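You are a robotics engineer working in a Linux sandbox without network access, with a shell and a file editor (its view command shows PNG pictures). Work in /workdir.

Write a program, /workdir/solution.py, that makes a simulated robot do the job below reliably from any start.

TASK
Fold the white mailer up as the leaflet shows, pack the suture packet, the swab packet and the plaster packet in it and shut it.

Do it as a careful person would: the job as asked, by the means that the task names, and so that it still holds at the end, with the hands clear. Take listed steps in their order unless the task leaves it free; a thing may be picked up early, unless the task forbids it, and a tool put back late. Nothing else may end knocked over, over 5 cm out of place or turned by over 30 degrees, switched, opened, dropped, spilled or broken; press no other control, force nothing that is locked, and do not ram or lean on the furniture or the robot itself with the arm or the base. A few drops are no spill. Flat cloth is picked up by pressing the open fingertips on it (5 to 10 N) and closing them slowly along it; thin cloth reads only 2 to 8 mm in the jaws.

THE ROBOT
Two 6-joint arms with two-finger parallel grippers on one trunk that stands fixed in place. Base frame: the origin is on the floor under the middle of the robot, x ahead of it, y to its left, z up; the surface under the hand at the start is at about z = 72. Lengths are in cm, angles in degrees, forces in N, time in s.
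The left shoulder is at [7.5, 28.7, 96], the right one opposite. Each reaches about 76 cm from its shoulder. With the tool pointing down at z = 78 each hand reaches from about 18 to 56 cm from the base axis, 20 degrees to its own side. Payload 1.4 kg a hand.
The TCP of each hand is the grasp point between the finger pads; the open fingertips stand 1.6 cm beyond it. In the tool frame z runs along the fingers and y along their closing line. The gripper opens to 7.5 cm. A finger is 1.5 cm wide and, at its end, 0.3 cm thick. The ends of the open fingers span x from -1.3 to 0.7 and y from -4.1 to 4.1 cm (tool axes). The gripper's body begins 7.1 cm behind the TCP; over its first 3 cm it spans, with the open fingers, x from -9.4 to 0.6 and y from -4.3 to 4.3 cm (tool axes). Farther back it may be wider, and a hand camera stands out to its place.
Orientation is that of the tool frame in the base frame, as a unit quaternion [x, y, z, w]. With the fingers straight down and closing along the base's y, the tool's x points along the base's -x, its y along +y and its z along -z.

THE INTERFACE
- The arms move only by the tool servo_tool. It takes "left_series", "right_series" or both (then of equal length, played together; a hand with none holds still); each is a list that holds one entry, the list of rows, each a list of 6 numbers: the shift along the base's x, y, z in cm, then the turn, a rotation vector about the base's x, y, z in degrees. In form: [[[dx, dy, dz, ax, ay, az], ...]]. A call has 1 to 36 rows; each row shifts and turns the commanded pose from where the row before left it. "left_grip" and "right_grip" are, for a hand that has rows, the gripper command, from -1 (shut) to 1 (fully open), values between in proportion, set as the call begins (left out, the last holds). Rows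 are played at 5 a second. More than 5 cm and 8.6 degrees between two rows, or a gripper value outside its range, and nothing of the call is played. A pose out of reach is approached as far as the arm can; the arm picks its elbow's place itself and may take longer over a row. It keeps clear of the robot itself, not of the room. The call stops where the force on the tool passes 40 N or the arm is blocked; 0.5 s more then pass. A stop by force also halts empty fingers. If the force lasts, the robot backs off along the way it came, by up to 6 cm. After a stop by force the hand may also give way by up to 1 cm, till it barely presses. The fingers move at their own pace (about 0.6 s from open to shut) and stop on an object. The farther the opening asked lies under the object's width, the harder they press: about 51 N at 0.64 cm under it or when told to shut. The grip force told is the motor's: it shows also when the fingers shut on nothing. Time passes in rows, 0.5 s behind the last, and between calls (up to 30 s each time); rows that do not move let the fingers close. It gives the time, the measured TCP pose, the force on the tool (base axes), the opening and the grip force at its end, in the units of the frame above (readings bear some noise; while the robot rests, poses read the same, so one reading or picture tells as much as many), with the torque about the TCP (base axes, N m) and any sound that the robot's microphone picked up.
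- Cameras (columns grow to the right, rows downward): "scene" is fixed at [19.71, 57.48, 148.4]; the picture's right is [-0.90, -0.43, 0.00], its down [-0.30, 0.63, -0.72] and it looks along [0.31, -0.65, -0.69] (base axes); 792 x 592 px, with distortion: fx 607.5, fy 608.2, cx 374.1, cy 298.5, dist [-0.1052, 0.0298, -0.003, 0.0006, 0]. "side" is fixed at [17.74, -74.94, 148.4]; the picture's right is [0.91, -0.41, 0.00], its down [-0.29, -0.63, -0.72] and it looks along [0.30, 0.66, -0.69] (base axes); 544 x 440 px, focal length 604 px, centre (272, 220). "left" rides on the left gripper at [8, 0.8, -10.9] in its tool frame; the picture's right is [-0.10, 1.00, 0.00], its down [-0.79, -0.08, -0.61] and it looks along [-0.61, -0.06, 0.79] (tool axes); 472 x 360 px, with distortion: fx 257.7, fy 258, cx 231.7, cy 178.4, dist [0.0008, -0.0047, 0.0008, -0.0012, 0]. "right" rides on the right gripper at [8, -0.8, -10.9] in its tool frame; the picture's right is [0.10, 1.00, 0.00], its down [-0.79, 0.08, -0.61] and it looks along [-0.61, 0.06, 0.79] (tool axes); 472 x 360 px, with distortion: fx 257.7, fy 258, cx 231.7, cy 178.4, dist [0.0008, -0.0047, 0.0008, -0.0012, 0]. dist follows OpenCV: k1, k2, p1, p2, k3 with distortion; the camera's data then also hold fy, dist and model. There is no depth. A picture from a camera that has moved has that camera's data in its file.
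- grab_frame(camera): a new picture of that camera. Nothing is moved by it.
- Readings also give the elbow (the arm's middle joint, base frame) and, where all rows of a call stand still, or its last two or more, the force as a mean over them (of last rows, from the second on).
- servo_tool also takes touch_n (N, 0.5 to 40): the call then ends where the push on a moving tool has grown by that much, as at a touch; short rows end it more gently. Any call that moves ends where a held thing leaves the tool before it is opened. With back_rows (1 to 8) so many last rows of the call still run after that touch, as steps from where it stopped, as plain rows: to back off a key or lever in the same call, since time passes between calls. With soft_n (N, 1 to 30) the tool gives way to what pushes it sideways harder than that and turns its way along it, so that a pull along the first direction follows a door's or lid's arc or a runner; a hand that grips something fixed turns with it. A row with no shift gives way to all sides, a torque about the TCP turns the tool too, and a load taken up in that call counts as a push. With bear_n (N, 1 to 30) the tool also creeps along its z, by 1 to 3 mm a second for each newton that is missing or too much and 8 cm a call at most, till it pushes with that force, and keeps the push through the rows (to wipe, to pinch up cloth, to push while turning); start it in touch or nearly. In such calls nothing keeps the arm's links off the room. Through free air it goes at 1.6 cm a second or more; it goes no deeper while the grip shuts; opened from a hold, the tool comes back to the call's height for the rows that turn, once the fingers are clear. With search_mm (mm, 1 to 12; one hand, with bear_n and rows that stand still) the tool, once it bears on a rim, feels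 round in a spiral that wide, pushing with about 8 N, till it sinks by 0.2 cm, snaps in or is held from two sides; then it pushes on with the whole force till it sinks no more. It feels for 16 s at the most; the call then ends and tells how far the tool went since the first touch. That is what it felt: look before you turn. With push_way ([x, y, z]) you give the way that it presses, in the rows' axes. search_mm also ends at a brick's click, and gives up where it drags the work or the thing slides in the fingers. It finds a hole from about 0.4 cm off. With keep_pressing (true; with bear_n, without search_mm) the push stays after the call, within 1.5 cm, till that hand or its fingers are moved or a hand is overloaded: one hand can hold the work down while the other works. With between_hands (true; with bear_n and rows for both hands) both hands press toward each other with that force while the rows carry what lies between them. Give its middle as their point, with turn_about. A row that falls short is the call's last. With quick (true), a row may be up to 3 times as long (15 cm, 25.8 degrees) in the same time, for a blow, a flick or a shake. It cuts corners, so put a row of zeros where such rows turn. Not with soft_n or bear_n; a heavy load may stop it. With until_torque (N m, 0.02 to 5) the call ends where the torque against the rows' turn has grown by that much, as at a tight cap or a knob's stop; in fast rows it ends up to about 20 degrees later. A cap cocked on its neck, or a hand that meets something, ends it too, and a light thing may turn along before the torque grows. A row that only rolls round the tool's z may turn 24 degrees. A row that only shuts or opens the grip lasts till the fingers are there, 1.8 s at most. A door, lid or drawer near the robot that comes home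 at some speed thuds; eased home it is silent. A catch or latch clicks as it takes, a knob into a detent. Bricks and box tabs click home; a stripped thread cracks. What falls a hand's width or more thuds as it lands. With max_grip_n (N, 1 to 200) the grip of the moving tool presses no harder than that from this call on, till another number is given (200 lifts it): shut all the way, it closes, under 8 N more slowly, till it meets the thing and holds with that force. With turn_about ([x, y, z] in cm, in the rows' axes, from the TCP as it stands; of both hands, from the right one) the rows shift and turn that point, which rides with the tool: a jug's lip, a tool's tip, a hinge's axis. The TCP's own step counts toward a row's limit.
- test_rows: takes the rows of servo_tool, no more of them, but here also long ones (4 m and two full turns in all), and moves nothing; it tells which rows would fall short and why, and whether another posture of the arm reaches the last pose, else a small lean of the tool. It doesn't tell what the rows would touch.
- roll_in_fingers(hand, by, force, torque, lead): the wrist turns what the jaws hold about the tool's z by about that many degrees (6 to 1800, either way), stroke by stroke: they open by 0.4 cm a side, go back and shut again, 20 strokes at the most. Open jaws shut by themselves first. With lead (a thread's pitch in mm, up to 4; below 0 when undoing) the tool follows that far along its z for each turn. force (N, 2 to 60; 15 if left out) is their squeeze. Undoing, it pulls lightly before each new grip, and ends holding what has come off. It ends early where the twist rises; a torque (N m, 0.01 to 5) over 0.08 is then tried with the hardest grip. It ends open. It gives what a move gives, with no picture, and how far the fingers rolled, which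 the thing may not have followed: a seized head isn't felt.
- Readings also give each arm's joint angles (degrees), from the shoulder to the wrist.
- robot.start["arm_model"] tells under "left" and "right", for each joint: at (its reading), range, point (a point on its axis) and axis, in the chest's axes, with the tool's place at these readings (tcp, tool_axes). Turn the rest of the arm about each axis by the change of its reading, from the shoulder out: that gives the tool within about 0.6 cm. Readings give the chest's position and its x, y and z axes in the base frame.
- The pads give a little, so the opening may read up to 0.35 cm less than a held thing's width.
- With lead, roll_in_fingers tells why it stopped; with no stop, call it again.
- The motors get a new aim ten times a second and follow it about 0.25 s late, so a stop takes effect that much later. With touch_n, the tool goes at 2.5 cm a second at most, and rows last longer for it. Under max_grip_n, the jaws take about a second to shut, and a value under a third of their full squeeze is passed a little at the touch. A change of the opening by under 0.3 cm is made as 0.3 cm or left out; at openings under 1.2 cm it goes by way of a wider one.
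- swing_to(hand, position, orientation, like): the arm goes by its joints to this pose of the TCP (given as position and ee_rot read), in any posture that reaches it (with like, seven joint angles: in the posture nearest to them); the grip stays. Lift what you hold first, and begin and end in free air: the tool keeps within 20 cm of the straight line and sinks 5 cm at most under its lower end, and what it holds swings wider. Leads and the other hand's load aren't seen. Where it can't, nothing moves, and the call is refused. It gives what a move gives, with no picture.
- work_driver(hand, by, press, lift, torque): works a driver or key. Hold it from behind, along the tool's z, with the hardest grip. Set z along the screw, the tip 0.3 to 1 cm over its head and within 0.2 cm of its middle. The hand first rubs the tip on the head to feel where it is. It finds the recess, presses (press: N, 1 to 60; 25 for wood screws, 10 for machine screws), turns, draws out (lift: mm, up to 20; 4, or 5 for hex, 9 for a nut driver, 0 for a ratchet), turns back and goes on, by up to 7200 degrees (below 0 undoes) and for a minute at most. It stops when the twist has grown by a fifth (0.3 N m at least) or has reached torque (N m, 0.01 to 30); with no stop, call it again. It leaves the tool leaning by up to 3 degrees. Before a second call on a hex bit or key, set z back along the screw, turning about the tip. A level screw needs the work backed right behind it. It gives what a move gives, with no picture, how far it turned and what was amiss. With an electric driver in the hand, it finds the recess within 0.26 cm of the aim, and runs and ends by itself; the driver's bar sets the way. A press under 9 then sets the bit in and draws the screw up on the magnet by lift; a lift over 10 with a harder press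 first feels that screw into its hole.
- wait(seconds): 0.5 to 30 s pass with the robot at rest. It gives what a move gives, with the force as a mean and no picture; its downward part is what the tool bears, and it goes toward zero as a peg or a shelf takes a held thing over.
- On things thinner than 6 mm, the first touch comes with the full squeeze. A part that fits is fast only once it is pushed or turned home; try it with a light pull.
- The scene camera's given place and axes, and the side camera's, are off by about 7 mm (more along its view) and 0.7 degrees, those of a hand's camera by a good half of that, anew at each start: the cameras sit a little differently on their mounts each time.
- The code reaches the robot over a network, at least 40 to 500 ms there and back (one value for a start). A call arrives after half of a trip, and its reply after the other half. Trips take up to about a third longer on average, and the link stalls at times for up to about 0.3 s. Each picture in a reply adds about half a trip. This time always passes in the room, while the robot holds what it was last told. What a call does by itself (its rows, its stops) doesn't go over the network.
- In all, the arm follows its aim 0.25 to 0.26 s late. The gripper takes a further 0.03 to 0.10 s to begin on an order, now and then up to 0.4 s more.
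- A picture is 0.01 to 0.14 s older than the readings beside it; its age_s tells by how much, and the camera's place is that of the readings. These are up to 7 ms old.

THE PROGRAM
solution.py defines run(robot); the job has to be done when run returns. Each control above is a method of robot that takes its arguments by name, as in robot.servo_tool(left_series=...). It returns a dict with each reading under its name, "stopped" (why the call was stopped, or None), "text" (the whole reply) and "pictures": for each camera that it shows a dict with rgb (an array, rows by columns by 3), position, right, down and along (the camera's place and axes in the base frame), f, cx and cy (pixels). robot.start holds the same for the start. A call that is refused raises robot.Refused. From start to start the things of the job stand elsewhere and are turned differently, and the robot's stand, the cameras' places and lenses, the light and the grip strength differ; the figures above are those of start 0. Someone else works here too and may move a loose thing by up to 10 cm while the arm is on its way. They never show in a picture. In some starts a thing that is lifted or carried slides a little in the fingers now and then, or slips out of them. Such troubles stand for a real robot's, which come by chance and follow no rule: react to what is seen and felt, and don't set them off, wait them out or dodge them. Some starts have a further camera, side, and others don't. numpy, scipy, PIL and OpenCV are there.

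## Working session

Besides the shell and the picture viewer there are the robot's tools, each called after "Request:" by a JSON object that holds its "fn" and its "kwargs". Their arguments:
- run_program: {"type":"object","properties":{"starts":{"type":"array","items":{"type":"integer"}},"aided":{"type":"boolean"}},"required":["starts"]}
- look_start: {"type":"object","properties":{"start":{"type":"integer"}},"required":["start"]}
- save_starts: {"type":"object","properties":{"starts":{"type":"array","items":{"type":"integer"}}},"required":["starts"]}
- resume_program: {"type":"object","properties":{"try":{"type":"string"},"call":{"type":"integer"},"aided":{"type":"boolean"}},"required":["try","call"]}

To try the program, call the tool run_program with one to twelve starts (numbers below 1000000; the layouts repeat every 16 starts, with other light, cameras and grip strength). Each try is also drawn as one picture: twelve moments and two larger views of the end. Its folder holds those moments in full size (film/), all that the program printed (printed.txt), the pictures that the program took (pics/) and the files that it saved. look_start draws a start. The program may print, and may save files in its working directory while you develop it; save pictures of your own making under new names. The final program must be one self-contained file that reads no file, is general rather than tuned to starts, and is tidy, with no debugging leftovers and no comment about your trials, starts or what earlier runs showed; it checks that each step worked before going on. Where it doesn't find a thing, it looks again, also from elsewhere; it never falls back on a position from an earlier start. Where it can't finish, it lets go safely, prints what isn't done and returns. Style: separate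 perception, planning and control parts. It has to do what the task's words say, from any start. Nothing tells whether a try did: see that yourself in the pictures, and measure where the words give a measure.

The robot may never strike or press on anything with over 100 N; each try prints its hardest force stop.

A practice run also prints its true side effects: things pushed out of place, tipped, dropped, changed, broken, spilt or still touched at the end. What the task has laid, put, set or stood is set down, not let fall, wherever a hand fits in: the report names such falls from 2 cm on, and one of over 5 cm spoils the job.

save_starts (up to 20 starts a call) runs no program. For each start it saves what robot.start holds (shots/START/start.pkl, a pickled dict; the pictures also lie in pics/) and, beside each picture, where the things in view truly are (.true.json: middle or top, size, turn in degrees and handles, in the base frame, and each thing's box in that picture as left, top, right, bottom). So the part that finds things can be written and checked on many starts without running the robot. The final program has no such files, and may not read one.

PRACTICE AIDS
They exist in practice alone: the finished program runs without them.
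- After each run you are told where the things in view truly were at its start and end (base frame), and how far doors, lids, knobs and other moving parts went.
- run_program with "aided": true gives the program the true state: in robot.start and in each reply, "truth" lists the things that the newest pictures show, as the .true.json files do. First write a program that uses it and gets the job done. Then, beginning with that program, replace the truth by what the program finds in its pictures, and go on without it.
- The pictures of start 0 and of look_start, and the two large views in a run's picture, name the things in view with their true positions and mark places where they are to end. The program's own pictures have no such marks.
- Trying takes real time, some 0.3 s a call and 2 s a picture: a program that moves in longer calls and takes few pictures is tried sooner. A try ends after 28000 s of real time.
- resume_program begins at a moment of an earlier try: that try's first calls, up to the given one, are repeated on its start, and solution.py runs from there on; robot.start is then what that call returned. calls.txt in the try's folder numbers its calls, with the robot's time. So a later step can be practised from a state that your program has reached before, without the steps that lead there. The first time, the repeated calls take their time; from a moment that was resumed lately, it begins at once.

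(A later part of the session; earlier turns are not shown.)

Request:
{"fn": "run_program", "kwargs": {"starts": [33,34,35,36,37,38,39,40,43,45,46,47], "aided": true}}

```text
start 33: the program ran to its end; ended at 1520 s after 549 calls; force stops 2, the hardest at 40 N; side effects: none; picture: runs/053_start33/film.png
truly, at the start (base frame, cm): white mailer middle [38.6, -18.8, 72.1], turned -83.0 degrees; suture packet middle [59.6, 19.8, 72.8], turned -78.0 degrees; white mailer inside top [39.0, -18.8, 72.3], turned -83.0 degrees; swab packet middle [58.6, 2.9, 72.8], turned 59.0 degrees; plaster packet middle [53.3, -44.8, 72.8], turned -49.0 degrees; suture hank middle [33.8, 45.1, 75.7], turned -90.0 degrees; suture hank middle [33.8, 42.1, 75.7], turned -90.0 degrees; suture hank middle [33.8, 48.1, 75.7], turned -90.0 degrees; suture hank middle [33.8, 39.1, 75.7], turned -90.0 degrees; suture hank middle [33.8, 51.1, 75.7], turned -90.0 degrees; suture hank middle [33.8, 36.1, 75.7], turned -90.0 degrees; hank block middle [33.8, 43.5, 73.4], turned -90.0 degrees; domed lid middle [48.3, 45.0, 75.5], turned -90.0 degrees; white mailer front wall middle [30.2, -19.8, 72.1], turned to 0.0 degrees (shut 90.0, open 0.0); white mailer right front ear middle [31.6, -31.1, 72.1], turned to -0.0 degrees (shut 90.0, open 0.0); white mailer right outer wall middle [40.1, -31.2, 72.1], turned to -0.0 degrees (shut 90.0, open 0.0)
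truly, at the end (base frame, cm): white mailer middle [43.5, 0.3, 72.1], turned -92.0 degrees; suture packet middle [45.8, 0.7, 73.1], turned -91.0 degrees; swab packet middle [44.7, 0.6, 74.7], turned -92.0 degrees; plaster packet middle [44.5, 2.7, 76.3], turned 90.0 degrees; suture hank middle [33.8, 36.1, 75.7], turned -90.0 degrees; suture hank middle [33.8, 39.1, 75.7], turned -90.0 degrees; suture hank middle [33.8, 42.1, 75.7], turned -90.0 degrees; suture hank middle [33.8, 45.1, 75.7], turned -90.0 degrees; suture hank middle [33.8, 48.1, 75.7], turned -90.0 degrees; hank block middle [33.8, 43.5, 73.4], turned -90.0 degrees; suture hank middle [33.8, 51.1, 75.7], turned -90.0 degrees; domed lid middle [48.3, 45.0, 75.5], turned -90.0 degrees; white mailer right wall top middle [43.1, -8.7, 78.4], turned to 94.3 degrees (shut 90.0, open 0.0); white mailer left wall top middle [43.9, 9.3, 78.4], turned to 93.0 degrees (shut 90.0, open 0.0); white mailer left front ear middle [40.8, 9.4, 75.2], turned to 89.5 degrees (shut 90.0, open 0.0); white mailer right front ear middle [40.1, -8.6, 75.2], turned to 89.5 degrees (shut 90.0, open 0.0)
truly, parts that move: white mailer front wall turns from 90 (shut) to 0 (open) degrees: 0 at the start, 0 to 135.1 on the way, 89.2 at the end; white mailer right front ear turns from 90 (shut) to 0 (open) degrees: -0 at the start, -2.4 to 147.6 on the way, 89.5 at the end; white mailer right outer wall turns from 90 (shut) to 0 (open) degrees: -0 at the start, -2.8 to 90.5 on the way, 89.6 at the end; white mailer right wall top turns from 90 (shut) to 0 (open) degrees: 0 at the start, -16.3 to 98.5 on the way, 94.3 at the end; white mailer right inner wall turns from 90 (shut) to 0 (open) degrees: 0 at the start, -41.4 to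 105.1 on the way, 85 at the end; white mailer left inner wall turns from 90 (shut) to 0 (open) degrees: 0 at the start, 0 to 108.1 on the way, 86.3 at the end; white mailer left wall top turns from 90 (shut) to 0 (open) degrees: 0 at the start, -5.4 to 94.4 on the way, 93 at the end; white mailer left outer wall turns from 90 (shut) to 0 (open) degrees: -0 at the start, -1.7 to 90.4 on the way, 89.6 at the end
locking a side wall: stopped in row 2 (right hand): the force on the tool passed its limit at 40 N (the readings are from after the stop); the commanded pose is now the measured one
locking a side wall: stopped in row 1 (right hand): the force on the tool passed its limit at 40 N (the readings are from after the stop); the commanded pose is now the measured one
DONE

start 34: the program ran to its end; ended at 1905 s after 496 calls; force stops 2, the hardest at 48 N; side effects: none; picture: runs/053_start34/film.png
truly, at the start (base frame, cm): white mailer middle [34.4, 11.7, 72.1], turned -78.0 degrees; suture packet middle [40.5, 43.8, 72.8], turned 6.0 degrees; white mailer inside top [34.8, 11.7, 72.3], turned -78.0 degrees; swab packet middle [51.6, 38.7, 72.8], turned -119.0 degrees; plaster packet middle [37.2, -29.3, 72.8], turned -15.0 degrees; white mailer right front ear middle [28.6, -1.2, 72.1], turned to -0.0 degrees (shut 90.0, open 0.0); white mailer right outer wall middle [37.0, -0.6, 72.1], turned to -0.0 degrees (shut 90.0, open 0.0); white mailer front wall middle [26.1, 9.9, 72.1], turned to -0.0 degrees (shut 90.0, open 0.0); white mailer right wall top middle [37.8, -4.0, 72.1], turned to 0.0 degrees (shut 90.0, open 0.0); white mailer right inner wall middle [38.5, -7.3, 72.1], turned to 0.0 degrees (shut 90.0, open 0.0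); white mailer right back ear middle [45.0, 2.3, 72.1], turned to 0.0 degrees (shut 90.0, open 0.0); white mailer left wall top middle [31.1, 27.3, 72.1], turned to 0.0 degrees (shut 90.0, open 0.0); white mailer left outer wall middle [31.8, 23.9, 72.1], turned to -0.0 degrees (shut 90.0, open 0.0); white mailer left inner wall middle [30.3, 30.6, 72.1], turned to 0.0 degrees (shut 90.0, open 0.0); white mailer left front ear middle [23.8, 21.0, 72.1], turned to -0.0 degrees (shut 90.0, open 0.0); white mailer back wall middle [42.8, 13.5, 72.1], turned to -0.0 degrees (shut 90.0, open 0.0)
truly, at the end (base frame, cm): white mailer middle [44.4, -2.6, 77.1], turned -51.0 degrees; suture packet middle [40.5, 43.8, 72.8], turned 6.0 degrees; white mailer inside top [44.7, -2.4, 76.8], turned -51.0 degrees; swab packet middle [51.6, 38.7, 72.8], turned -119.0 degrees; plaster packet middle [34.0, -34.0, 72.8], turned 0.0 degrees; suture hank middle [33.8, 51.1, 75.7], turned -90.0 degrees; white mailer left inner wall middle [32.8, 12.9, 77.4], turned to 12.4 degrees (shut 90.0, open 0.0); suture hank middle [33.8, 54.1, 75.7], turned -90.0 degrees; white mailer left wall top middle [34.5, 9.9, 77.1], turned to -1.3 degrees (shut 90.0, open 0.0); suture hank middle [33.8, 57.1, 75.7], turned -90.0 degrees; white mailer left front ear middle [39.6, 5.8, 81.9], turned to 74.9 degrees (shut 90.0, open 0.0); white mailer left outer wall middle [36.6, 7.2, 77.1], turned to 0.9 degrees (shut 90.0, open 0.0); suture hank middle [33.8, 60.1, 75.7], turned -90.0 degrees; hank block middle [33.8, 58.5, 73.4], turned -90.0 degrees; white mailer left back ear middle [41.8, 9.0, 73.8], turned to 44.5 degrees (shut 90.0, open 0.0); white mailer right front ear middle [51.5, -8.9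, 81.8], turned to 80.7 degrees (shut 90.0, open 0.0)
truly, parts that move: white mailer right front ear turns from 90 (shut) to 0 (open) degrees: -0 at the start, -8 to 149.8 on the way, 80.7 at the end; white mailer right outer wall turns from 90 (shut) to 0 (open) degrees: -0 at the start, -3.5 to 90.5 on the way, 49.4 at the end; white mailer front wall turns from 90 (shut) to 0 (open) degrees: -0 at the start, -0 to 138.8 on the way, 78.8 at the end; white mailer right wall top turns from 90 (shut) to 0 (open) degrees: 0 at the start, -15.4 to 8.8 on the way, 1.2 at the end; white mailer right inner wall turns from 90 (shut) to 0 (open) degrees: 0 at the start, -43.8 to 51.5 on the way, 3.7 at the end; white mailer right back ear turns from 90 (shut) to 0 (open) degrees: 0 at the start, -12.4 to 141.7 on the way, 78 at the end; white mailer left wall top turns from 90 (shut) to 0 (open) degrees: 0 at the start, -6.7 to 0.4 on the way, -1.3 at the end; white mailer left outer wall turns from 90 (shut) to 0 (open) degrees: -0 at the start, -1.6 to 2.3 on the way, 0.9 at the end
locking a side wall: stopped in row 3 (left hand): the force on the tool passed its limit at 40 N (the readings are from after the stop); the commanded pose is now the measured one
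locking a side wall: stopped in row 4 (right hand): the force on the tool passed its limit at 48 N (the readings are from after the stop); the commanded pose is now the measured one
locking a side wall: the left hand can't reach [46. 10. 81.]
laying the mailer straight: the front wall is not between the fingers
laying the mailer straight: the front wall is not between the fingers
laying the mailer straight: the front wall is not between the fingers
laying the mailer straight: the front wall is not between the fingers
laying the mailer straight: the front wall is not between the fingers
laying the mailer straight: the front wall is not between the fingers
laying the mailer straight: the front wall is not between the fingers
GAVE UP dev time limit

start 35: the program ran to its end; ended at 1624 s after 586 calls; force stops 2, the hardest at 40 N; side effects: none; picture: runs/053_start35/film.png
truly, at the start (base frame, cm): white mailer middle [35.3, 5.6, 72.1], turned -92.0 degrees; suture packet middle [37.5, 37.2, 72.8], turned 17.0 degrees; white mailer inside top [35.7, 5.6, 72.3], turned -92.0 degrees; swab packet middle [58.9, 28.5, 72.8], turned -123.0 degrees; plaster packet middle [42.7, -40.2, 72.8], turned -45.0 degrees; white mailer left wall top middle [35.8, 21.6, 72.1], turned to 0.0 degrees (shut 90.0, open 0.0); white mailer right front ear middle [26.6, -5.5, 72.1], turned to -0.0 degrees (shut 90.0, open 0.0); white mailer left inner wall middle [35.9, 25.0, 72.1], turned to 0.0 degrees (shut 90.0, open 0.0); white mailer left outer wall middle [35.7, 18.1, 72.1], turned to -0.0 degrees (shut 90.0, open 0.0); white mailer left front ear middle [27.3, 17.2, 72.1], turned to -0.0 degrees (shut 90.0, open 0.0); white mailer right outer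 wall middle [34.9, -6.9, 72.1], turned to -0.0 degrees (shut 90.0, open 0.0); white mailer front wall middle [26.8, 5.9, 72.1], turned to -0.0 degrees (shut 90.0, open 0.0); white mailer right wall top middle [34.8, -10.4, 72.1], turned to 0.0 degrees (shut 90.0, open 0.0); white mailer left back ear middle [44.1, 16.7, 72.1], turned to 0.0 degrees (shut 90.0, open 0.0); white mailer right inner wall middle [34.7, -13.8, 72.1], turned to 0.0 degrees (shut 90.0, open 0.0); white mailer right back ear middle [43.4, -6.0, 72.1], turned to 0.0 degrees (shut 90.0, open 0.0)
truly, at the end (base frame, cm): white mailer middle [39.2, -1.1, 72.1], turned -83.0 degrees; suture packet middle [41.1, -0.6, 73.1], turned -83.0 degrees; white mailer inside top [39.6, -1.0, 72.3], turned -83.0 degrees; swab packet middle [40.3, -0.5, 74.7], turned 96.0 degrees; plaster packet middle [40.6, -1.1, 76.3], turned 97.0 degrees; suture hank middle [33.8, 46.1, 75.7], turned -90.0 degrees; suture hank middle [33.8, 49.1, 75.7], turned -90.0 degrees; suture hank middle [33.8, 52.1, 75.7], turned -90.0 degrees; suture hank middle [33.8, 55.1, 75.7], turned -90.0 degrees; white mailer right wall top middle [40.2, -10.0, 78.4], turned to 94.3 degrees (shut 90.0, open 0.0); hank block middle [33.8, 53.5, 73.4], turned -90.0 degrees; white mailer left wall top middle [38.1, 7.9, 78.4], turned to 93.1 degrees (shut 90.0, open 0.0); white mailer right front ear middle [37.2, -10.4, 75.2], turned to 89.5 degrees (shut 90.0, open 0.0); suture hank middle [33.8, 58.1, 75.7], turned -90.0 degrees; white mailer right outer wall middle [40.3, -10.4, 75.3], turned to 89.6 degrees (shut 90.0, open 0.0); white mailer left front ear middle [35.1, 7.5, 75.2], turned to 89.5 degrees (shut 90.0, open 0.0)
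truly, parts that move: white mailer left wall top turns from 90 (shut) to 0 (open) degrees: 0 at the start, -5.3 to 94.5 on the way, 93.1 at the end; white mailer right front ear turns from 90 (shut) to 0 (open) degrees: -0 at the start, -0.5 to 147.3 on the way, 89.5 at the end; white mailer left inner wall turns from 90 (shut) to 0 (open) degrees: 0 at the start, 0 to 111.3 on the way, 86.3 at the end; white mailer left outer wall turns from 90 (shut) to 0 (open) degrees: -0 at the start, -1.6 to 90.4 on the way, 89.6 at the end; white mailer left front ear turns from 90 (shut) to 0 (open) degrees: -0 at the start, -0.5 to 144.2 on the way, 89.5 at the end; white mailer right outer wall turns from 90 (shut) to 0 (open) degrees: -0 at the start, -2.8 to 90.4 on the way, 89.6 at the end; white mailer front wall turns from 90 (shut) to 0 (open) degrees: -0 at the start, -0 to 134.4 on the way, 89.2 at the end; white mailer right wall top turns from 90 (shut) to 0 (open) degrees: 0 at the start, -12.3 to 98.4 on the way, 94.3 at the end
locking a side wall: stopped in row 2 (right hand): the force on the tool passed its limit at 40 N (the readings are from after the stop); the commanded pose is now the measured one
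locking a side wall: a hand fell short of its pose
locking a side wall: a hand fell short of its pose
DONE

start 36: the program ran to its end; ended at 1461 s after 564 calls; force stops 0; side effects: none; picture: runs/053_start36/film.png
truly, at the start (base frame, cm): white mailer middle [50.7, -14.5, 72.1], turned 94.0 degrees; suture packet middle [48.2, 27.9, 72.8], turned 141.0 degrees; white mailer inside top [50.3, -14.5, 72.3], turned 94.0 degrees; swab packet middle [56.6, 14.3, 72.8], turned -147.0 degrees; plaster packet middle [36.8, -46.1, 72.8], turned -140.0 degrees; white mailer left lid wing middle [34.4, -26.0, 72.1], turned to 0.0 degrees (shut 90.0, open 0.0); white mailer lid middle [33.7, -15.5, 72.1], turned to -0.0 degrees (shut 90.0, open 0.0); white mailer tuck flap middle [25.7, -16.0, 72.1], turned to -0.0 degrees (shut 90.0, open 0.0); white mailer left back ear middle [43.0, -26.3, 72.1], turned to 0.0 degrees (shut 90.0, open 0.0); white mailer back wall middle [42.1, -15.0, 72.1], turned to -0.0 degrees (shut 90.0, open 0.0); white mailer right lid wing middle [33.1, -5.0, 72.1], turned to 0.0 degrees (shut 90.0, open 0.0); white mailer left outer wall middle [51.5, -26.9, 72.1], turned to -0.0 degrees (shut 90.0, open 0.0); white mailer left wall top middle [51.7, -30.4, 72.1], turned to 0.0 degrees (shut 90.0, open 0.0); white mailer right back ear middle [41.5, -3.6, 72.1], turned to 0.0 degrees (shut 90.0, open 0.0); white mailer left inner wall middle [51.9, -33.8, 72.1], turned to 0.0 degrees (shut 90.0, open 0.0); white mailer right inner wall middle [49.4, 4.9, 72.1], turned to 0.0 degrees (shut 90.0, open 0.0)
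truly, at the end (base frame, cm): white mailer middle [43.1, -0.7, 72.1], turned -88.0 degrees; suture packet middle [53.1, 32.4, 72.8], turned -179.0 degrees; white mailer inside top [43.5, -0.7, 72.3], turned -88.0 degrees; swab packet middle [40.0, 35.1, 72.8], turned -180.0 degrees; plaster packet middle [36.8, -46.1, 72.8], turned -140.0 degrees; hank block middle [28.8, 43.5, 73.4], turned -90.0 degrees; white mailer right inner wall middle [43.8, -19.1, 76.4], turned to 19.1 degrees (shut 90.0, open 0.0); domed lid middle [43.3, 45.0, 75.5], turned -90.0 degrees; white mailer left inner wall middle [42.4, 18.6, 72.9], turned to 14.2 degrees (shut 90.0, open 0.0); white mailer right wall top middle [43.7, -16.3, 74.3], turned to 1.1 degrees (shut 90.0, open 0.0); white mailer right front ear middle [39.7, -10.3, 75.6], turned to 78.3 degrees (shut 90.0, open 0.0); white mailer left wall top middle [42.6, 15.3, 72.2], turned to -1.2 degrees (shut 90.0, open 0.0); white mailer left lid wing middle [50.9, 10.1, 83.4], turned to -1.4 degrees (shut 90.0, open 0.0); white mailer right lid wing middle [51.6, -10.9, 83.4], turned to 1.1 degrees (shut 90.0, open 0.0); white mailer left front ear middle [39.0, 8.7, 75.6], turned to 76.7 degrees (shut 90.0, open 0.0); white mailer right outer wall middle [43.6, -13.0, 73.2], turned to 18.7 degrees (shut 90.0, open 0.0)
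truly, parts that move: white mailer left lid wing turns from 90 (shut) to 0 (open) degrees: 0 at the start, -2.4 to 0.9 on the way, -1.4 at the end; white mailer lid turns from 90 (shut) to 0 (open) degrees: -0 at the start, -1.5 to 9.5 on the way, -0.8 at the end; white mailer tuck flap turns from 90 (shut) to 0 (open) degrees: -0 at the start, -0.1 to -0 on the way, -0.1 at the end; white mailer left back ear turns from 90 (shut) to 0 (open) degrees: 0 at the start, -12.5 to 141.8 on the way, 77.3 at the end; white mailer back wall turns from 90 (shut) to 0 (open) degrees: -0 at the start, -0.6 to 143.2 on the way, 76.9 at the end; white mailer right lid wing turns from 90 (shut) to 0 (open) degrees: 0 at the start, 0 to 1.4 on the way, 1.1 at the end; white mailer left outer wall turns from 90 (shut) to 0 (open) degrees: -0 at the start, -1.8 to 0.9 on the way, 0.2 at the end; white mailer left wall top turns from 90 (shut) to 0 (open) degrees: 0 at the start, -5.4 to 1 on the way, -1.2 at the end
laying the mailer straight: a hand fell short of its pose
laying the mailer straight: stopped in row 10 (right hand): the arm was blocked (hand on something outside); the commanded pose is now the measured one
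laying the mailer straight: the right hand can't reach [ 56. -19.  72.]
laying the mailer straight: stopped in row 10 (right hand): the arm was blocked (hand on something outside); the commanded pose is now the measured one
laying the mailer straight: stopped in row 16 (right hand): the arm was blocked (hand on something outside); the commanded pose is now the measured one
laying the mailer straight: stopped in row 4 (right hand): the arm was blocked (hand on something outside); the commanded pose is now the measured one
laying the mailer straight: stopped in row 4 (right hand): the arm was blocked (hand on something outside); the commanded pose is now the measured one
laying the mailer straight: stopped in row 4 (right hand): the arm was blocked (hand on something outside); the commanded pose is now the measured one
laying the mailer straight: stopped in row 4 (right hand): the arm was blocked; the commanded pose is now the measured one
locking a side wall: the walls don't come square
locking a side wall: the walls don't come square
locking a side wall: the walls don't come square
locking a side wall: the walls don't come square
locking a side wall: the walls don't come square
locking a side wall: the walls don't come square
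GAVE UP locking a side wall

start 37: the program ran to its end; ended at 1542 s after 400 calls; force stops 0; side effects: none; picture: runs/053_start37/film.png
truly, at the start (base frame, cm): white mailer middle [40.7, 7.5, 72.1], turned -67.0 degrees; suture packet middle [37.7, 42.0, 72.8], turned -28.0 degrees; white mailer inside top [41.1, 7.7, 72.3], turned -67.0 degrees; swab packet middle [54.5, 36.7, 72.8], turned -62.0 degrees; plaster packet middle [52.9, -21.1, 72.8], turned -138.0 degrees; white mailer front wall middle [32.8, 4.1, 72.1], turned to 0.0 degrees (shut 90.0, open 0.0); white mailer right front ear middle [37.4, -6.3, 72.1], turned to -0.0 degrees (shut 90.0, open 0.0); white mailer left front ear middle [28.5, 14.6, 72.1], turned to -0.0 degrees (shut 90.0, open 0.0); white mailer left inner wall middle [33.1, 25.3, 72.1], turned to 0.0 degrees (shut 90.0, open 0.0); white mailer left wall top middle [34.4, 22.2, 72.1], turned to 0.0 degrees (shut 90.0, open 0.0); white mailer right outer wall middle [45.6, -4.0, 72.1], turned to -0.0 degrees (shut 90.0, open 0.0); white mailer left outer wall middle [35.8, 19.0, 72.1], turned to -0.0 degrees (shut 90.0, open 0.0); white mailer right wall top middle [47.0, -7.2, 72.1], turned to 0.0 degrees (shut 90.0, open 0.0); white mailer left back ear middle [43.9, 21.3, 72.1], turned to 0.0 degrees (shut 90.0, open 0.0); white mailer right inner wall middle [48.3, -10.4, 72.1], turned to 0.0 degrees (shut 90.0, open 0.0); white mailer back wall middle [48.6, 10.9, 72.1], turned to -0.0 degrees (shut 90.0, open 0.0)
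truly, at the end (base frame, cm): white mailer middle [24.0, -2.8, 73.2], turned -90.0 degrees; suture packet middle [37.7, 42.0, 72.8], turned -28.0 degrees; white mailer inside top [24.4, -2.8, 73.3], turned -90.0 degrees; swab packet middle [54.5, 36.7, 72.8], turned -62.0 degrees; plaster packet middle [53.8, -26.9, 72.8], turned 179.0 degrees; white mailer right inner wall middle [25.2, -20.2, 78.9], turned to 19.4 degrees (shut 90.0, open 0.0); white mailer right wall top middle [24.7, -17.9, 76.4], turned to 1.2 degrees (shut 90.0, open 0.0); suture hank middle [28.8, 51.1, 75.7], turned -90.0 degrees; white mailer left inner wall middle [24.0, 16.6, 73.7], turned to 12.1 degrees (shut 90.0, open 0.0); white mailer right outer wall middle [24.4, -14.9, 74.7], turned to 29.5 degrees (shut 90.0, open 0.0); white mailer right front ear middle [20.7, -12.3, 77.5], turned to 78.1 degrees (shut 90.0, open 0.0); suture hank middle [28.8, 54.1, 75.7], turned -90.0 degrees; white mailer right back ear middle [32.4, -12.3, 74.5], turned to 76.7 degrees (shut 90.0, open 0.0); white mailer left wall top middle [23.9, 13.2, 73.2], turned to -1.7 degrees (shut 90.0, open 0.0); suture hank middle [28.8, 57.1, 75.7], turned -90.0 degrees; white mailer left front ear middle [20.4, 7.2, 77.5], turned to 64.8 degrees (shut 90.0, open 0.0)
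truly, parts that move: white mailer front wall turns from 90 (shut) to 0 (open) degrees: 0 at the start, 0 to 134.5 on the way, 71.6 at the end; white mailer right front ear turns from 90 (shut) to 0 (open) degrees: -0 at the start, -0.6 to 146.5 on the way, 78.1 at the end; white mailer left front ear turns from 90 (shut) to 0 (open) degrees: -0 at the start, -0.6 to 145.2 on the way, 64.8 at the end; white mailer left inner wall turns from 90 (shut) to 0 (open) degrees: 0 at the start, 0 to 52.2 on the way, 12.1 at the end; white mailer left wall top turns from 90 (shut) to 0 (open) degrees: 0 at the start, -5.5 to 0.4 on the way, -1.7 at the end; white mailer right outer wall turns from 90 (shut) to 0 (open) degrees: -0 at the start, -2.8 to 70 on the way, 29.5 at the end; white mailer left outer wall turns from 90 (shut) to 0 (open) degrees: -0 at the start, -1.7 to 2.5 on the way, -0.1 at the end; white mailer right wall top turns from 90 (shut) to 0 (open) degrees: 0 at the start, -6 to 6.2 on the way, 1.2 at the end
locking a side wall: the walls don't come square
locking a side wall: a hand fell short of its pose
laying the mailer straight: no hand reaches the front wall
laying the mailer straight: no hand reaches the front wall
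laying the mailer straight: no hand reaches the front wall
laying the mailer straight: no hand reaches the front wall
laying the mailer straight: no hand reaches the front wall
laying the mailer straight: no hand reaches the front wall
laying the mailer straight: no hand reaches the front wall
laying the mailer straight: no hand reaches the front wall
laying the mailer straight: no hand reaches the front wall
laying the mailer straight: no hand reaches the front wall
laying the mailer straight: no hand reaches the front wall
laying the mailer straight: no hand reaches the front wall
GAVE UP laying the mailer straight

start 38: the program ran to its end; ended at 1917 s after 782 calls; force stops 4, the hardest at 46 N; side effects: none; picture: runs/053_start38/film.png
truly, at the start (base frame, cm): white mailer middle [45.1, -14.3, 72.1], turned -153.0 degrees; suture packet middle [40.0, 10.7, 72.8], turned 24.0 degrees; white mailer inside top [45.3, -14.6, 72.3], turned -153.0 degrees; swab packet middle [53.5, 21.8, 72.8], turned -125.0 degrees; plaster packet middle [38.5, -48.3, 72.8], turned 135.0 degrees; white mailer right back ear middle [38.9, -27.0, 72.1], turned to 0.0 degrees (shut 90.0, open 0.0); white mailer right wall top middle [30.9, -21.7, 72.1], turned to -0.0 degrees (shut 90.0, open 0.0); white mailer right lid wing middle [43.6, -34.2, 72.1], turned to 0.0 degrees (shut 90.0, open 0.0); white mailer right inner wall middle [27.9, -23.2, 72.1], turned to -0.0 degrees (shut 90.0, open 0.0); white mailer right outer wall middle [34.0, -20.0, 72.1], turned to -0.0 degrees (shut 90.0, open 0.0); white mailer front wall middle [41.2, -6.7, 72.1], turned to 0.0 degrees (shut 90.0, open 0.0); white mailer right front ear middle [31.1, -12.1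, 72.1], turned to -0.0 degrees (shut 90.0, open 0.0); white mailer back wall middle [49.0, -21.9, 72.1], turned to -0.0 degrees (shut 90.0, open 0.0); white mailer left front ear middle [51.3, -1.6, 72.1], turned to -0.0 degrees (shut 90.0, open 0.0); white mailer lid middle [52.9, -29.3, 72.1], turned to -0.0 degrees (shut 90.0, open 0.0); white mailer tuck flap middle [56.6, -36.4, 72.1], turned to -0.0 degrees (shut 90.0, open 0.0)
truly, at the end (base frame, cm): white mailer middle [43.7, 7.6, 72.1], turned -101.0 degrees; suture packet middle [45.5, 7.2, 73.1], turned -99.0 degrees; white mailer inside top [44.1, 7.5, 72.3], turned -101.0 degrees; swab packet middle [45.0, 8.0, 74.7], turned 78.0 degrees; plaster packet middle [44.5, 6.9, 76.3], turned -101.0 degrees; hank block middle [38.8, 43.5, 73.4], turned -90.0 degrees; white mailer left lid wing middle [47.1, 16.0, 82.9], turned to 73.4 degrees (shut 90.0, open 0.0); white mailer left wall top middle [45.5, 16.5, 78.4], turned to 93.7 degrees (shut 90.0, open 0.0); white mailer tuck flap middle [43.6, 7.6, 89.7], turned to 47.5 degrees (shut 90.0, open 0.0); white mailer left front ear middle [42.5, 17.1, 75.2], turned to 89.5 degrees (shut 90.0, open 0.0); white mailer left outer wall middle [45.5, 16.8, 75.3], turned to 89.6 degrees (shut 90.0, open 0.0); white mailer left inner wall middle [45.4, 16.1, 75.3], turned to 85.7 degrees (shut 90.0, open 0.0); white mailer front wall middle [38.4, 8.7, 75.3], turned to 89.5 degrees (shut 90.0, open 0.0); white mailer left back ear middle [48.4, 15.9, 75.1], turned to 89.5 degrees (shut 90.0, open 0.0); white mailer lid middle [47.5, 6.9, 83.5], turned to 15.6 degrees (shut 90.0, open 0.0); white mailer right lid wing middle [43.8, -0.6, 82.9], turned to 92.9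 degrees (shut 90.0, open 0.0)
truly, parts that move: white mailer right back ear turns from 90 (shut) to 0 (open) degrees: 0 at the start, -12.5 to 137 on the way, 89.5 at the end; white mailer right wall top turns from 90 (shut) to 0 (open) degrees: -0 at the start, -35.3 to 98.4 on the way, 93.7 at the end; white mailer right lid wing turns from 90 (shut) to 0 (open) degrees: 0 at the start, -1.7 to 172 on the way, 92.9 at the end; white mailer right inner wall turns from 90 (shut) to 0 (open) degrees: -0 at the start, -41.5 to 109.6 on the way, 85.6 at the end; white mailer right outer wall turns from 90 (shut) to 0 (open) degrees: -0 at the start, -2.5 to 90.5 on the way, 89.6 at the end; white mailer front wall turns from 90 (shut) to 0 (open) degrees: 0 at the start, 0 to 139.5 on the way, 89.5 at the end; white mailer right front ear turns from 90 (shut) to 0 (open) degrees: -0 at the start, -9.5 to 153.2 on the way, 89.5 at the end; white mailer back wall turns from 90 (shut) to 0 (open) degrees: -0 at the start, -0.2 to 143.1 on the way, 91.2 at the end
raising the back wall: stopped in row 10 (left hand): the force on the tool passed its limit at 40 N (the readings are from after the stop); the commanded pose is now the measured one
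locking a side wall: stopped in row 5 (right hand): the force on the tool passed its limit at 46 N (the readings are from after the stop); the commanded pose is now the measured one
locking a side wall: the walls don't come square
locking a side wall: the walls don't come square
locking a side wall: the walls don't come square
locking a side wall: stopped in row 2 (left hand): the force on the tool passed its limit at 40 N (the readings are from after the stop); the commanded pose is now the measured one
locking a side wall: a hand fell short of its pose
GAVE UP dev time limit

start 39: the program ran to its end; ended at 1788 s after 468 calls; force stops 0; side effects: none; picture: runs/053_start39/film.png
truly, at the start (base frame, cm): white mailer middle [38.3, -6.4, 72.1], turned -110.0 degrees; suture packet middle [30.8, 24.3, 72.8], turned 155.0 degrees; white mailer inside top [38.7, -6.6, 72.3], turned -110.0 degrees; swab packet middle [50.4, 27.7, 72.8], turned 53.0 degrees; plaster packet middle [54.0, -43.2, 72.8], turned -11.0 degrees; white mailer right front ear middle [26.6, -14.3, 72.1], turned to -0.0 degrees (shut 90.0, open 0.0); white mailer right outer wall middle [34.1, -18.2, 72.1], turned to -0.0 degrees (shut 90.0, open 0.0); white mailer left front ear middle [34.2, 7.1, 72.1], turned to -0.0 degrees (shut 90.0, open 0.0); white mailer front wall middle [30.3, -3.6, 72.1], turned to 0.0 degrees (shut 90.0, open 0.0); white mailer right wall top middle [33.0, -21.5, 72.1], turned to 0.0 degrees (shut 90.0, open 0.0); white mailer right inner wall middle [31.8, -24.7, 72.1], turned to 0.0 degrees (shut 90.0, open 0.0); white mailer left wall top middle [43.7, 8.6, 72.1], turned to 0.0 degrees (shut 90.0, open 0.0); white mailer right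 back ear middle [42.4, -20.0, 72.1], turned to 0.0 degrees (shut 90.0, open 0.0); white mailer left outer wall middle [42.5, 5.3, 72.1], turned to -0.0 degrees (shut 90.0, open 0.0); white mailer left inner wall middle [44.8, 11.9, 72.1], turned to 0.0 degrees (shut 90.0, open 0.0); white mailer back wall middle [46.4, -9.3, 72.1], turned to -0.0 degrees (shut 90.0, open 0.0)
truly, at the end (base frame, cm): white mailer middle [35.2, -4.3, 76.5], turned -51.0 degrees; suture packet middle [40.8, 34.6, 72.8], turned -180.0 degrees; white mailer inside top [35.5, -4.1, 76.3], turned -51.0 degrees; swab packet middle [52.7, 30.6, 72.8], turned 0.0 degrees; plaster packet middle [54.0, -43.2, 72.8], turned -11.0 degrees; suture hank middle [28.8, 41.1, 75.7], turned -90.0 degrees; suture hank middle [28.8, 44.1, 75.7], turned -90.0 degrees; suture hank middle [28.8, 47.1, 75.7], turned -90.0 degrees; suture hank middle [28.8, 50.1, 75.7], turned -90.0 degrees; white mailer right front ear middle [41.4, -11.5, 82.5], turned to 79.4 degrees (shut 90.0, open 0.0); hank block middle [28.8, 48.5, 73.4], turned -90.0 degrees; white mailer front wall middle [33.8, -5.5, 83.6], turned to 63.4 degrees (shut 90.0, open 0.0); white mailer left inner wall middle [23.4, 11.0, 77.0], turned to 14.1 degrees (shut 90.0, open 0.0); white mailer right wall top middle [46.7, -14.7, 78.2], turned to 1.0 degrees (shut 90.0, open 0.0); white mailer right outer wall middle [43.8, -13.1, 77.3], turned to 25.8 degrees (shut 90.0, open 0.0); domed lid middle [43.3, 50.0, 75.5], turned -90.0 degrees
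truly, parts that move: white mailer right front ear turns from 90 (shut) to 0 (open) degrees: -0 at the start, -0.1 to 149.1 on the way, 79.4 at the end; white mailer right outer wall turns from 90 (shut) to 0 (open) degrees: -0 at the start, -2.9 to 67.8 on the way, 25.8 at the end; white mailer left front ear turns from 90 (shut) to 0 (open) degrees: -0 at the start, -0 to 145.3 on the way, 61.2 at the end; white mailer front wall turns from 90 (shut) to 0 (open) degrees: 0 at the start, 0 to 132.3 on the way, 63.4 at the end; white mailer right wall top turns from 90 (shut) to 0 (open) degrees: 0 at the start, -5.2 to 6.4 on the way, 1 at the end; white mailer right inner wall turns from 90 (shut) to 0 (open) degrees: 0 at the start, -0.1 to 52.6 on the way, 19.3 at the end; white mailer left wall top turns from 90 (shut) to 0 (open) degrees: 0 at the start, -5.2 to 1.2 on the way, -1.3 at the end; white mailer right back ear turns from 90 (shut) to 0 (open) degrees: 0 at the start, -10.9 to 146.3 on the way, 78.8 at the end
locking a side wall: the left hand can't reach [41. 11. 73.]
laying the mailer straight: the front wall is not between the fingers
laying the mailer straight: the front wall is not between the fingers
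laying the mailer straight: the front wall is not between the fingers
laying the mailer straight: the front wall is not between the fingers
laying the mailer straight: the front wall is not between the fingers
laying the mailer straight: the front wall is not between the fingers
laying the mailer straight: the front wall is not between the fingers
laying the mailer straight: the front wall is not between the fingers
laying the mailer straight: the front wall is not between the fingers
laying the mailer straight: the front wall is not between the fingers
laying the mailer straight: the front wall is not between the fingers
laying the mailer straight: the front wall is not between the fingers
GAVE UP laying the mailer straight

start 40: the program ran to its end; ended at 1585 s after 617 calls; force stops 0; side effects: none; picture: runs/053_start40/film.png
truly, at the start (base frame, cm): white mailer middle [42.1, -14.9, 72.1], turned -74.0 degrees; suture packet middle [33.6, 25.2, 72.8], turned -100.0 degrees; white mailer inside top [42.5, -14.8, 72.3], turned -74.0 degrees; swab packet middle [52.8, 10.4, 72.8], turned -84.0 degrees; plaster packet middle [39.6, -47.2, 72.8], turned 67.0 degrees; white mailer right front ear middle [37.2, -28.2, 72.1], turned to -0.0 degrees (shut 90.0, open 0.0); white mailer right wall top middle [46.5, -30.3, 72.1], turned to -0.0 degrees (shut 90.0, open 0.0); white mailer right outer wall middle [45.6, -27.0, 72.1], turned to -0.0 degrees (shut 90.0, open 0.0); white mailer right inner wall middle [47.5, -33.6, 72.1], turned to -0.0 degrees (shut 90.0, open 0.0); white mailer left inner wall middle [36.8, 3.7, 72.1], turned to -0.0 degrees (shut 90.0, open 0.0); white mailer left front ear middle [30.9, -6.3, 72.1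], turned to -0.0 degrees (shut 90.0, open 0.0); white mailer left wall top middle [37.7, 0.4, 72.1], turned to -0.0 degrees (shut 90.0, open 0.0); white mailer left outer wall middle [38.7, -2.9, 72.1], turned to -0.0 degrees (shut 90.0, open 0.0); white mailer front wall middle [33.9, -17.3, 72.1], turned to 0.0 degrees (shut 90.0, open 0.0); white mailer right back ear middle [53.4, -23.6, 72.2], turned to -0.0 degrees (shut 90.0, open 0.0); white mailer left back ear middle [47.1, -1.7, 72.2], turned to 0.0 degrees (shut 90.0, open 0.0)
truly, at the end (base frame, cm): white mailer middle [42.8, -6.2, 72.1], turned -93.0 degrees; suture packet middle [45.2, -6.5, 73.1], turned -94.0 degrees; white mailer inside top [43.2, -6.2, 72.3], turned -93.0 degrees; plaster packet middle [43.9, -2.0, 75.3], turned 88.0 degrees; suture hank middle [28.8, 41.1, 75.7], turned -90.0 degrees; suture hank middle [28.8, 44.1, 75.7], turned -90.0 degrees; suture hank middle [28.8, 47.1, 75.7], turned -90.0 degrees; suture hank middle [28.8, 50.1, 75.7], turned -90.0 degrees; hank block middle [28.8, 48.5, 73.4], turned -90.0 degrees; white mailer right wall top middle [42.4, -15.2, 78.5], turned to 88.8 degrees (shut 90.0, open 0.0); suture hank middle [28.8, 53.1, 75.7], turned -90.0 degrees; white mailer right lid wing middle [42.3, -14.2, 76.5], turned to 93.6 degrees (shut 90.0, open 0.0); white mailer right outer wall middle [42.4, -15.5, 75.3], turned to 89.6 degrees (shut 90.0, open 0.0); domed lid middle [43.3, 50.0, 75.5], turned -90.0 degrees; suture hank middle [28.8, 56.1, 75.7], turned -90.0 degrees; white mailer tuck flap middle [37.7, -5.9, 76.4], turned to 94.5 degrees (shut 90.0, open 0.0)
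truly, parts that move: white mailer right front ear turns from 90 (shut) to 0 (open) degrees: -0 at the start, -2.4 to 148.5 on the way, 89.5 at the end; white mailer right wall top turns from 90 (shut) to 0 (open) degrees: -0 at the start, -5.3 to 89.9 on the way, 88.8 at the end; white mailer right outer wall turns from 90 (shut) to 0 (open) degrees: -0 at the start, -2.8 to 90.4 on the way, 89.6 at the end; white mailer right inner wall turns from 90 (shut) to 0 (open) degrees: -0 at the start, -0 to 109.3 on the way, 90.5 at the end; white mailer left inner wall turns from 90 (shut) to 0 (open) degrees: -0 at the start, -0 to 111.1 on the way, 86.8 at the end; white mailer left front ear turns from 90 (shut) to 0 (open) degrees: -0 at the start, -2.3 to 149.4 on the way, 89.5 at the end; white mailer left wall top turns from 90 (shut) to 0 (open) degrees: -0 at the start, -5.4 to 94.9 on the way, 93.4 at the end; white mailer left outer wall turns from 90 (shut) to 0 (open) degrees: -0 at the start, -1.7 to 90.4 on the way, 89.6 at the end
locking a side wall: the walls don't come square
locking a side wall: the walls don't come square
locking a side wall: the walls don't come square
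DONE

start 43: the program ran to its end; ended at 1910 s after 652 calls; force stops 0; side effects: none; picture: runs/053_start43/film.png
truly, at the start (base frame, cm): white mailer middle [44.1, -11.8, 72.1], turned -88.0 degrees; suture packet middle [49.0, 23.5, 72.8], turned 33.0 degrees; white mailer inside top [44.5, -11.8, 72.3], turned -88.0 degrees; swab packet middle [56.5, 11.1, 72.8], turned 153.0 degrees; plaster packet middle [56.6, -41.6, 72.8], turned 8.0 degrees; white mailer right front ear middle [36.0, -23.4, 72.1], turned to -0.0 degrees (shut 90.0, open 0.0); suture hank middle [43.8, 42.1, 75.7], turned -90.0 degrees; suture hank middle [43.8, 45.1, 75.7], turned -90.0 degrees; suture hank middle [43.8, 39.1, 75.7], turned -90.0 degrees; suture hank middle [43.8, 48.1, 75.7], turned -90.0 degrees; suture hank middle [43.8, 36.1, 75.7], turned -90.0 degrees; white mailer right outer wall middle [44.5, -24.3, 72.1], turned to -0.0 degrees (shut 90.0, open 0.0); suture hank middle [43.8, 51.1, 75.7], turned -90.0 degrees; white mailer right wall top middle [44.6, -27.8, 72.1], turned to 0.0 degrees (shut 90.0, open 0.0); white mailer right inner wall middle [44.7, -31.2, 72.1], turned to 0.0 degrees (shut 90.0, open 0.0); hank block middle [43.8, 43.5, 73.4], turned -90.0 degrees
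truly, at the end (base frame, cm): white mailer middle [50.7, -13.2, 72.1], turned -117.0 degrees; suture packet middle [52.3, -11.8, 73.1], turned -118.0 degrees; white mailer inside top [51.0, -13.4, 72.3], turned -117.0 degrees; swab packet middle [52.6, -10.4, 74.7], turned 62.0 degrees; plaster packet middle [49.5, -17.1, 74.7], turned 62.0 degrees; suture hank middle [44.2, 33.3, 75.7], turned -79.0 degrees; suture hank middle [44.0, 36.4, 75.7], turned -89.0 degrees; white mailer right lid wing middle [46.6, -20.4, 79.4], turned to 88.2 degrees (shut 90.0, open 0.0); suture hank middle [44.0, 42.4, 75.7], turned -89.0 degrees; white mailer right wall top middle [46.6, -21.2, 78.5], turned to 87.3 degrees (shut 90.0, open 0.0); white mailer right front ear middle [43.9, -19.9, 75.1], turned to 89.5 degrees (shut 90.0, open 0.0); hank block middle [44.0, 41.0, 73.4], turned -89.0 degrees; white mailer right outer wall middle [46.4, -21.5, 75.3], turned to 89.6 degrees (shut 90.0, open 0.0); white mailer tuck flap middle [45.1, -10.4, 84.7], turned to 24.5 degrees (shut 90.0, open 0.0); white mailer right inner wall middle [46.7, -20.9, 75.4], turned to 92.7 degrees (shut 90.0, open 0.0); white mailer right back ear middle [49.2, -22.6, 75.1], turned to 89.5 degrees (shut 90.0, open 0.0)
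truly, parts that move: white mailer right front ear turns from 90 (shut) to 0 (open) degrees: -0 at the start, -2.9 to 152 on the way, 89.5 at the end; white mailer right outer wall turns from 90 (shut) to 0 (open) degrees: -0 at the start, -2.7 to 90.4 on the way, 89.6 at the end; white mailer right wall top turns from 90 (shut) to 0 (open) degrees: 0 at the start, -5.3 to 99.3 on the way, 87.3 at the end; white mailer right inner wall turns from 90 (shut) to 0 (open) degrees: 0 at the start, 0 to 110.2 on the way, 92.7 at the end; white mailer left wall top turns from 90 (shut) to 0 (open) degrees: 0 at the start, -5.5 to 81 on the way, 79.4 at the end; white mailer left inner wall turns from 90 (shut) to 0 (open) degrees: 0 at the start, 0 to 111.3 on the way, 99.8 at the end; white mailer left outer wall turns from 90 (shut) to 0 (open) degrees: -0 at the start, -1.8 to 90.4 on the way, 89.7 at the end; white mailer left front ear turns from 90 (shut) to 0 (open) degrees: -0 at the start, -2.8 to 151.9 on the way, 89.5 at the end
moving the swab packet aside: the swab packet is not in the fingers
shutting the lid: stopped in row 4 (left hand): the arm was blocked; the commanded pose is now the measured one
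laying the mailer straight: the front wall is not between the fingers
laying the mailer straight: the front wall is not between the fingers
laying the mailer straight: the front wall is not between the fingers
laying the mailer straight: the front wall is not between the fingers
laying the mailer straight: the front wall is not between the fingers
laying the mailer straight: the front wall is not between the fingers
laying the mailer straight: the front wall is not between the fingers
laying the mailer straight: the front wall is not between the fingers
laying the mailer straight: the front wall is not between the fingers
laying the mailer straight: the front wall is not between the fingers
GAVE UP dev time limit

start 45: the program ran to its end; ended at 1239 s after 533 calls; force stops 3, the hardest at 40 N; side effects: none; picture: runs/053_start45/film.png
truly, at the start (base frame, cm): white mailer middle [36.0, -3.9, 72.1], turned -109.0 degrees; suture packet middle [47.2, 28.4, 72.8], turned 91.0 degrees; white mailer inside top [36.4, -4.0, 72.3], turned -109.0 degrees; swab packet middle [31.7, 24.3, 72.8], turned -169.0 degrees; plaster packet middle [48.3, -36.0, 72.8], turned 153.0 degrees; white mailer right outer wall middle [32.0, -15.7, 72.1], turned to -0.0 degrees (shut 90.0, open 0.0); white mailer right front ear middle [24.4, -12.0, 72.1], turned to -0.0 degrees (shut 90.0, open 0.0); white mailer right wall top middle [30.9, -19.0, 72.1], turned to 0.0 degrees (shut 90.0, open 0.0); white mailer right inner wall middle [29.8, -22.3, 72.1], turned to 0.0 degrees (shut 90.0, open 0.0); white mailer front wall middle [28.0, -1.2, 72.1], turned to 0.0 degrees (shut 90.0, open 0.0); white mailer right back ear middle [40.4, -17.3, 72.1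], turned to 0.0 degrees (shut 90.0, open 0.0); white mailer left front ear middle [31.7, 9.6, 72.1], turned to -0.0 degrees (shut 90.0, open 0.0); white mailer back wall middle [44.2, -6.6, 72.1], turned to -0.0 degrees (shut 90.0, open 0.0); white mailer left wall top middle [41.1, 11.3, 72.1], turned to 0.0 degrees (shut 90.0, open 0.0); white mailer left outer wall middle [40.0, 8.0, 72.1], turned to -0.0 degrees (shut 90.0, open 0.0); white mailer left inner wall middle [42.2, 14.5, 72.1], turned to 0.0 degrees (shut 90.0, open 0.0)
truly, at the end (base frame, cm): white mailer middle [41.1, 0.1, 72.1], turned -95.0 degrees; suture packet middle [43.7, 34.4, 72.8], turned -179.0 degrees; white mailer inside top [41.5, 0.0, 72.3], turned -95.0 degrees; swab packet middle [54.8, 27.1, 72.8], turned 180.0 degrees; plaster packet middle [48.3, -36.0, 72.8], turned 153.0 degrees; white mailer right lid wing middle [45.6, -10.9, 83.7], turned to -1.1 degrees (shut 90.0, open 0.0); white mailer left inner wall middle [42.6, 19.3, 73.0], turned to 14.4 degrees (shut 90.0, open 0.0); white mailer left lid wing middle [47.2, 10.1, 83.7], turned to 0.4 degrees (shut 90.0, open 0.0); white mailer right wall top middle [40.4, -8.9, 78.5], turned to 84.6 degrees (shut 90.0, open 0.0); hank block middle [33.8, 53.5, 73.4], turned -90.0 degrees; white mailer left wall top middle [42.3, 16.0, 72.2], turned to -0.1 degrees (shut 90.0, open 0.0); white mailer left front ear middle [38.7, 9.9, 75.2], turned to 73.9 degrees (shut 90.0, open 0.0); white mailer right front ear middle [37.3, -8.7, 75.2], turned to 89.5 degrees (shut 90.0, open 0.0); white mailer right outer wall middle [40.3, -9.3, 75.3], turned to 89.6 degrees (shut 90.0, open 0.0); white mailer right inner wall middle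 [40.4, -8.6, 75.4], turned to 94.7 degrees (shut 90.0, open 0.0); white mailer left outer wall middle [42.1, 12.5, 72.2], turned to 0.5 degrees (shut 90.0, open 0.0)
truly, parts that move: white mailer right outer wall turns from 90 (shut) to 0 (open) degrees: -0 at the start, -2.8 to 90.5 on the way, 89.6 at the end; white mailer right front ear turns from 90 (shut) to 0 (open) degrees: -0 at the start, -2.1 to 149.5 on the way, 89.5 at the end; white mailer right wall top turns from 90 (shut) to 0 (open) degrees: 0 at the start, -21.4 to 98.6 on the way, 84.6 at the end; white mailer right inner wall turns from 90 (shut) to 0 (open) degrees: 0 at the start, -45.3 to 104.7 on the way, 94.7 at the end; white mailer front wall turns from 90 (shut) to 0 (open) degrees: 0 at the start, 0 to 134.4 on the way, 89.5 at the end; white mailer right back ear turns from 90 (shut) to 0 (open) degrees: 0 at the start, -11.2 to 143.8 on the way, 89.5 at the end; white mailer left front ear turns from 90 (shut) to 0 (open) degrees: -0 at the start, -0.4 to 146.7 on the way, 73.9 at the end; white mailer back wall turns from 90 (shut) to 0 (open) degrees: -0 at the start, -0.1 to 142.4 on the way, 90.8 at the end
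locking a side wall: stopped in row 1 (right hand): the force on the tool passed its limit at 40 N (the readings are from after the stop); the commanded pose is now the measured one
locking a side wall: stopped in row 10 (right hand): the force on the tool passed its limit at 40 N (the readings are from after the stop); the commanded pose is now the measured one
locking a side wall: the walls don't come square
locking a side wall: the walls don't come square
locking a side wall: the walls don't come square
locking a side wall: stopped in row 6 (right hand): the force on the tool passed its limit at 40 N (the readings are from after the stop); the commanded pose is now the measured one
GAVE UP locking a side wall

start 46: the program ran to its end; ended at 1743 s after 655 calls; force stops 1, the hardest at 44 N; side effects: none; picture: runs/053_start46/film.png
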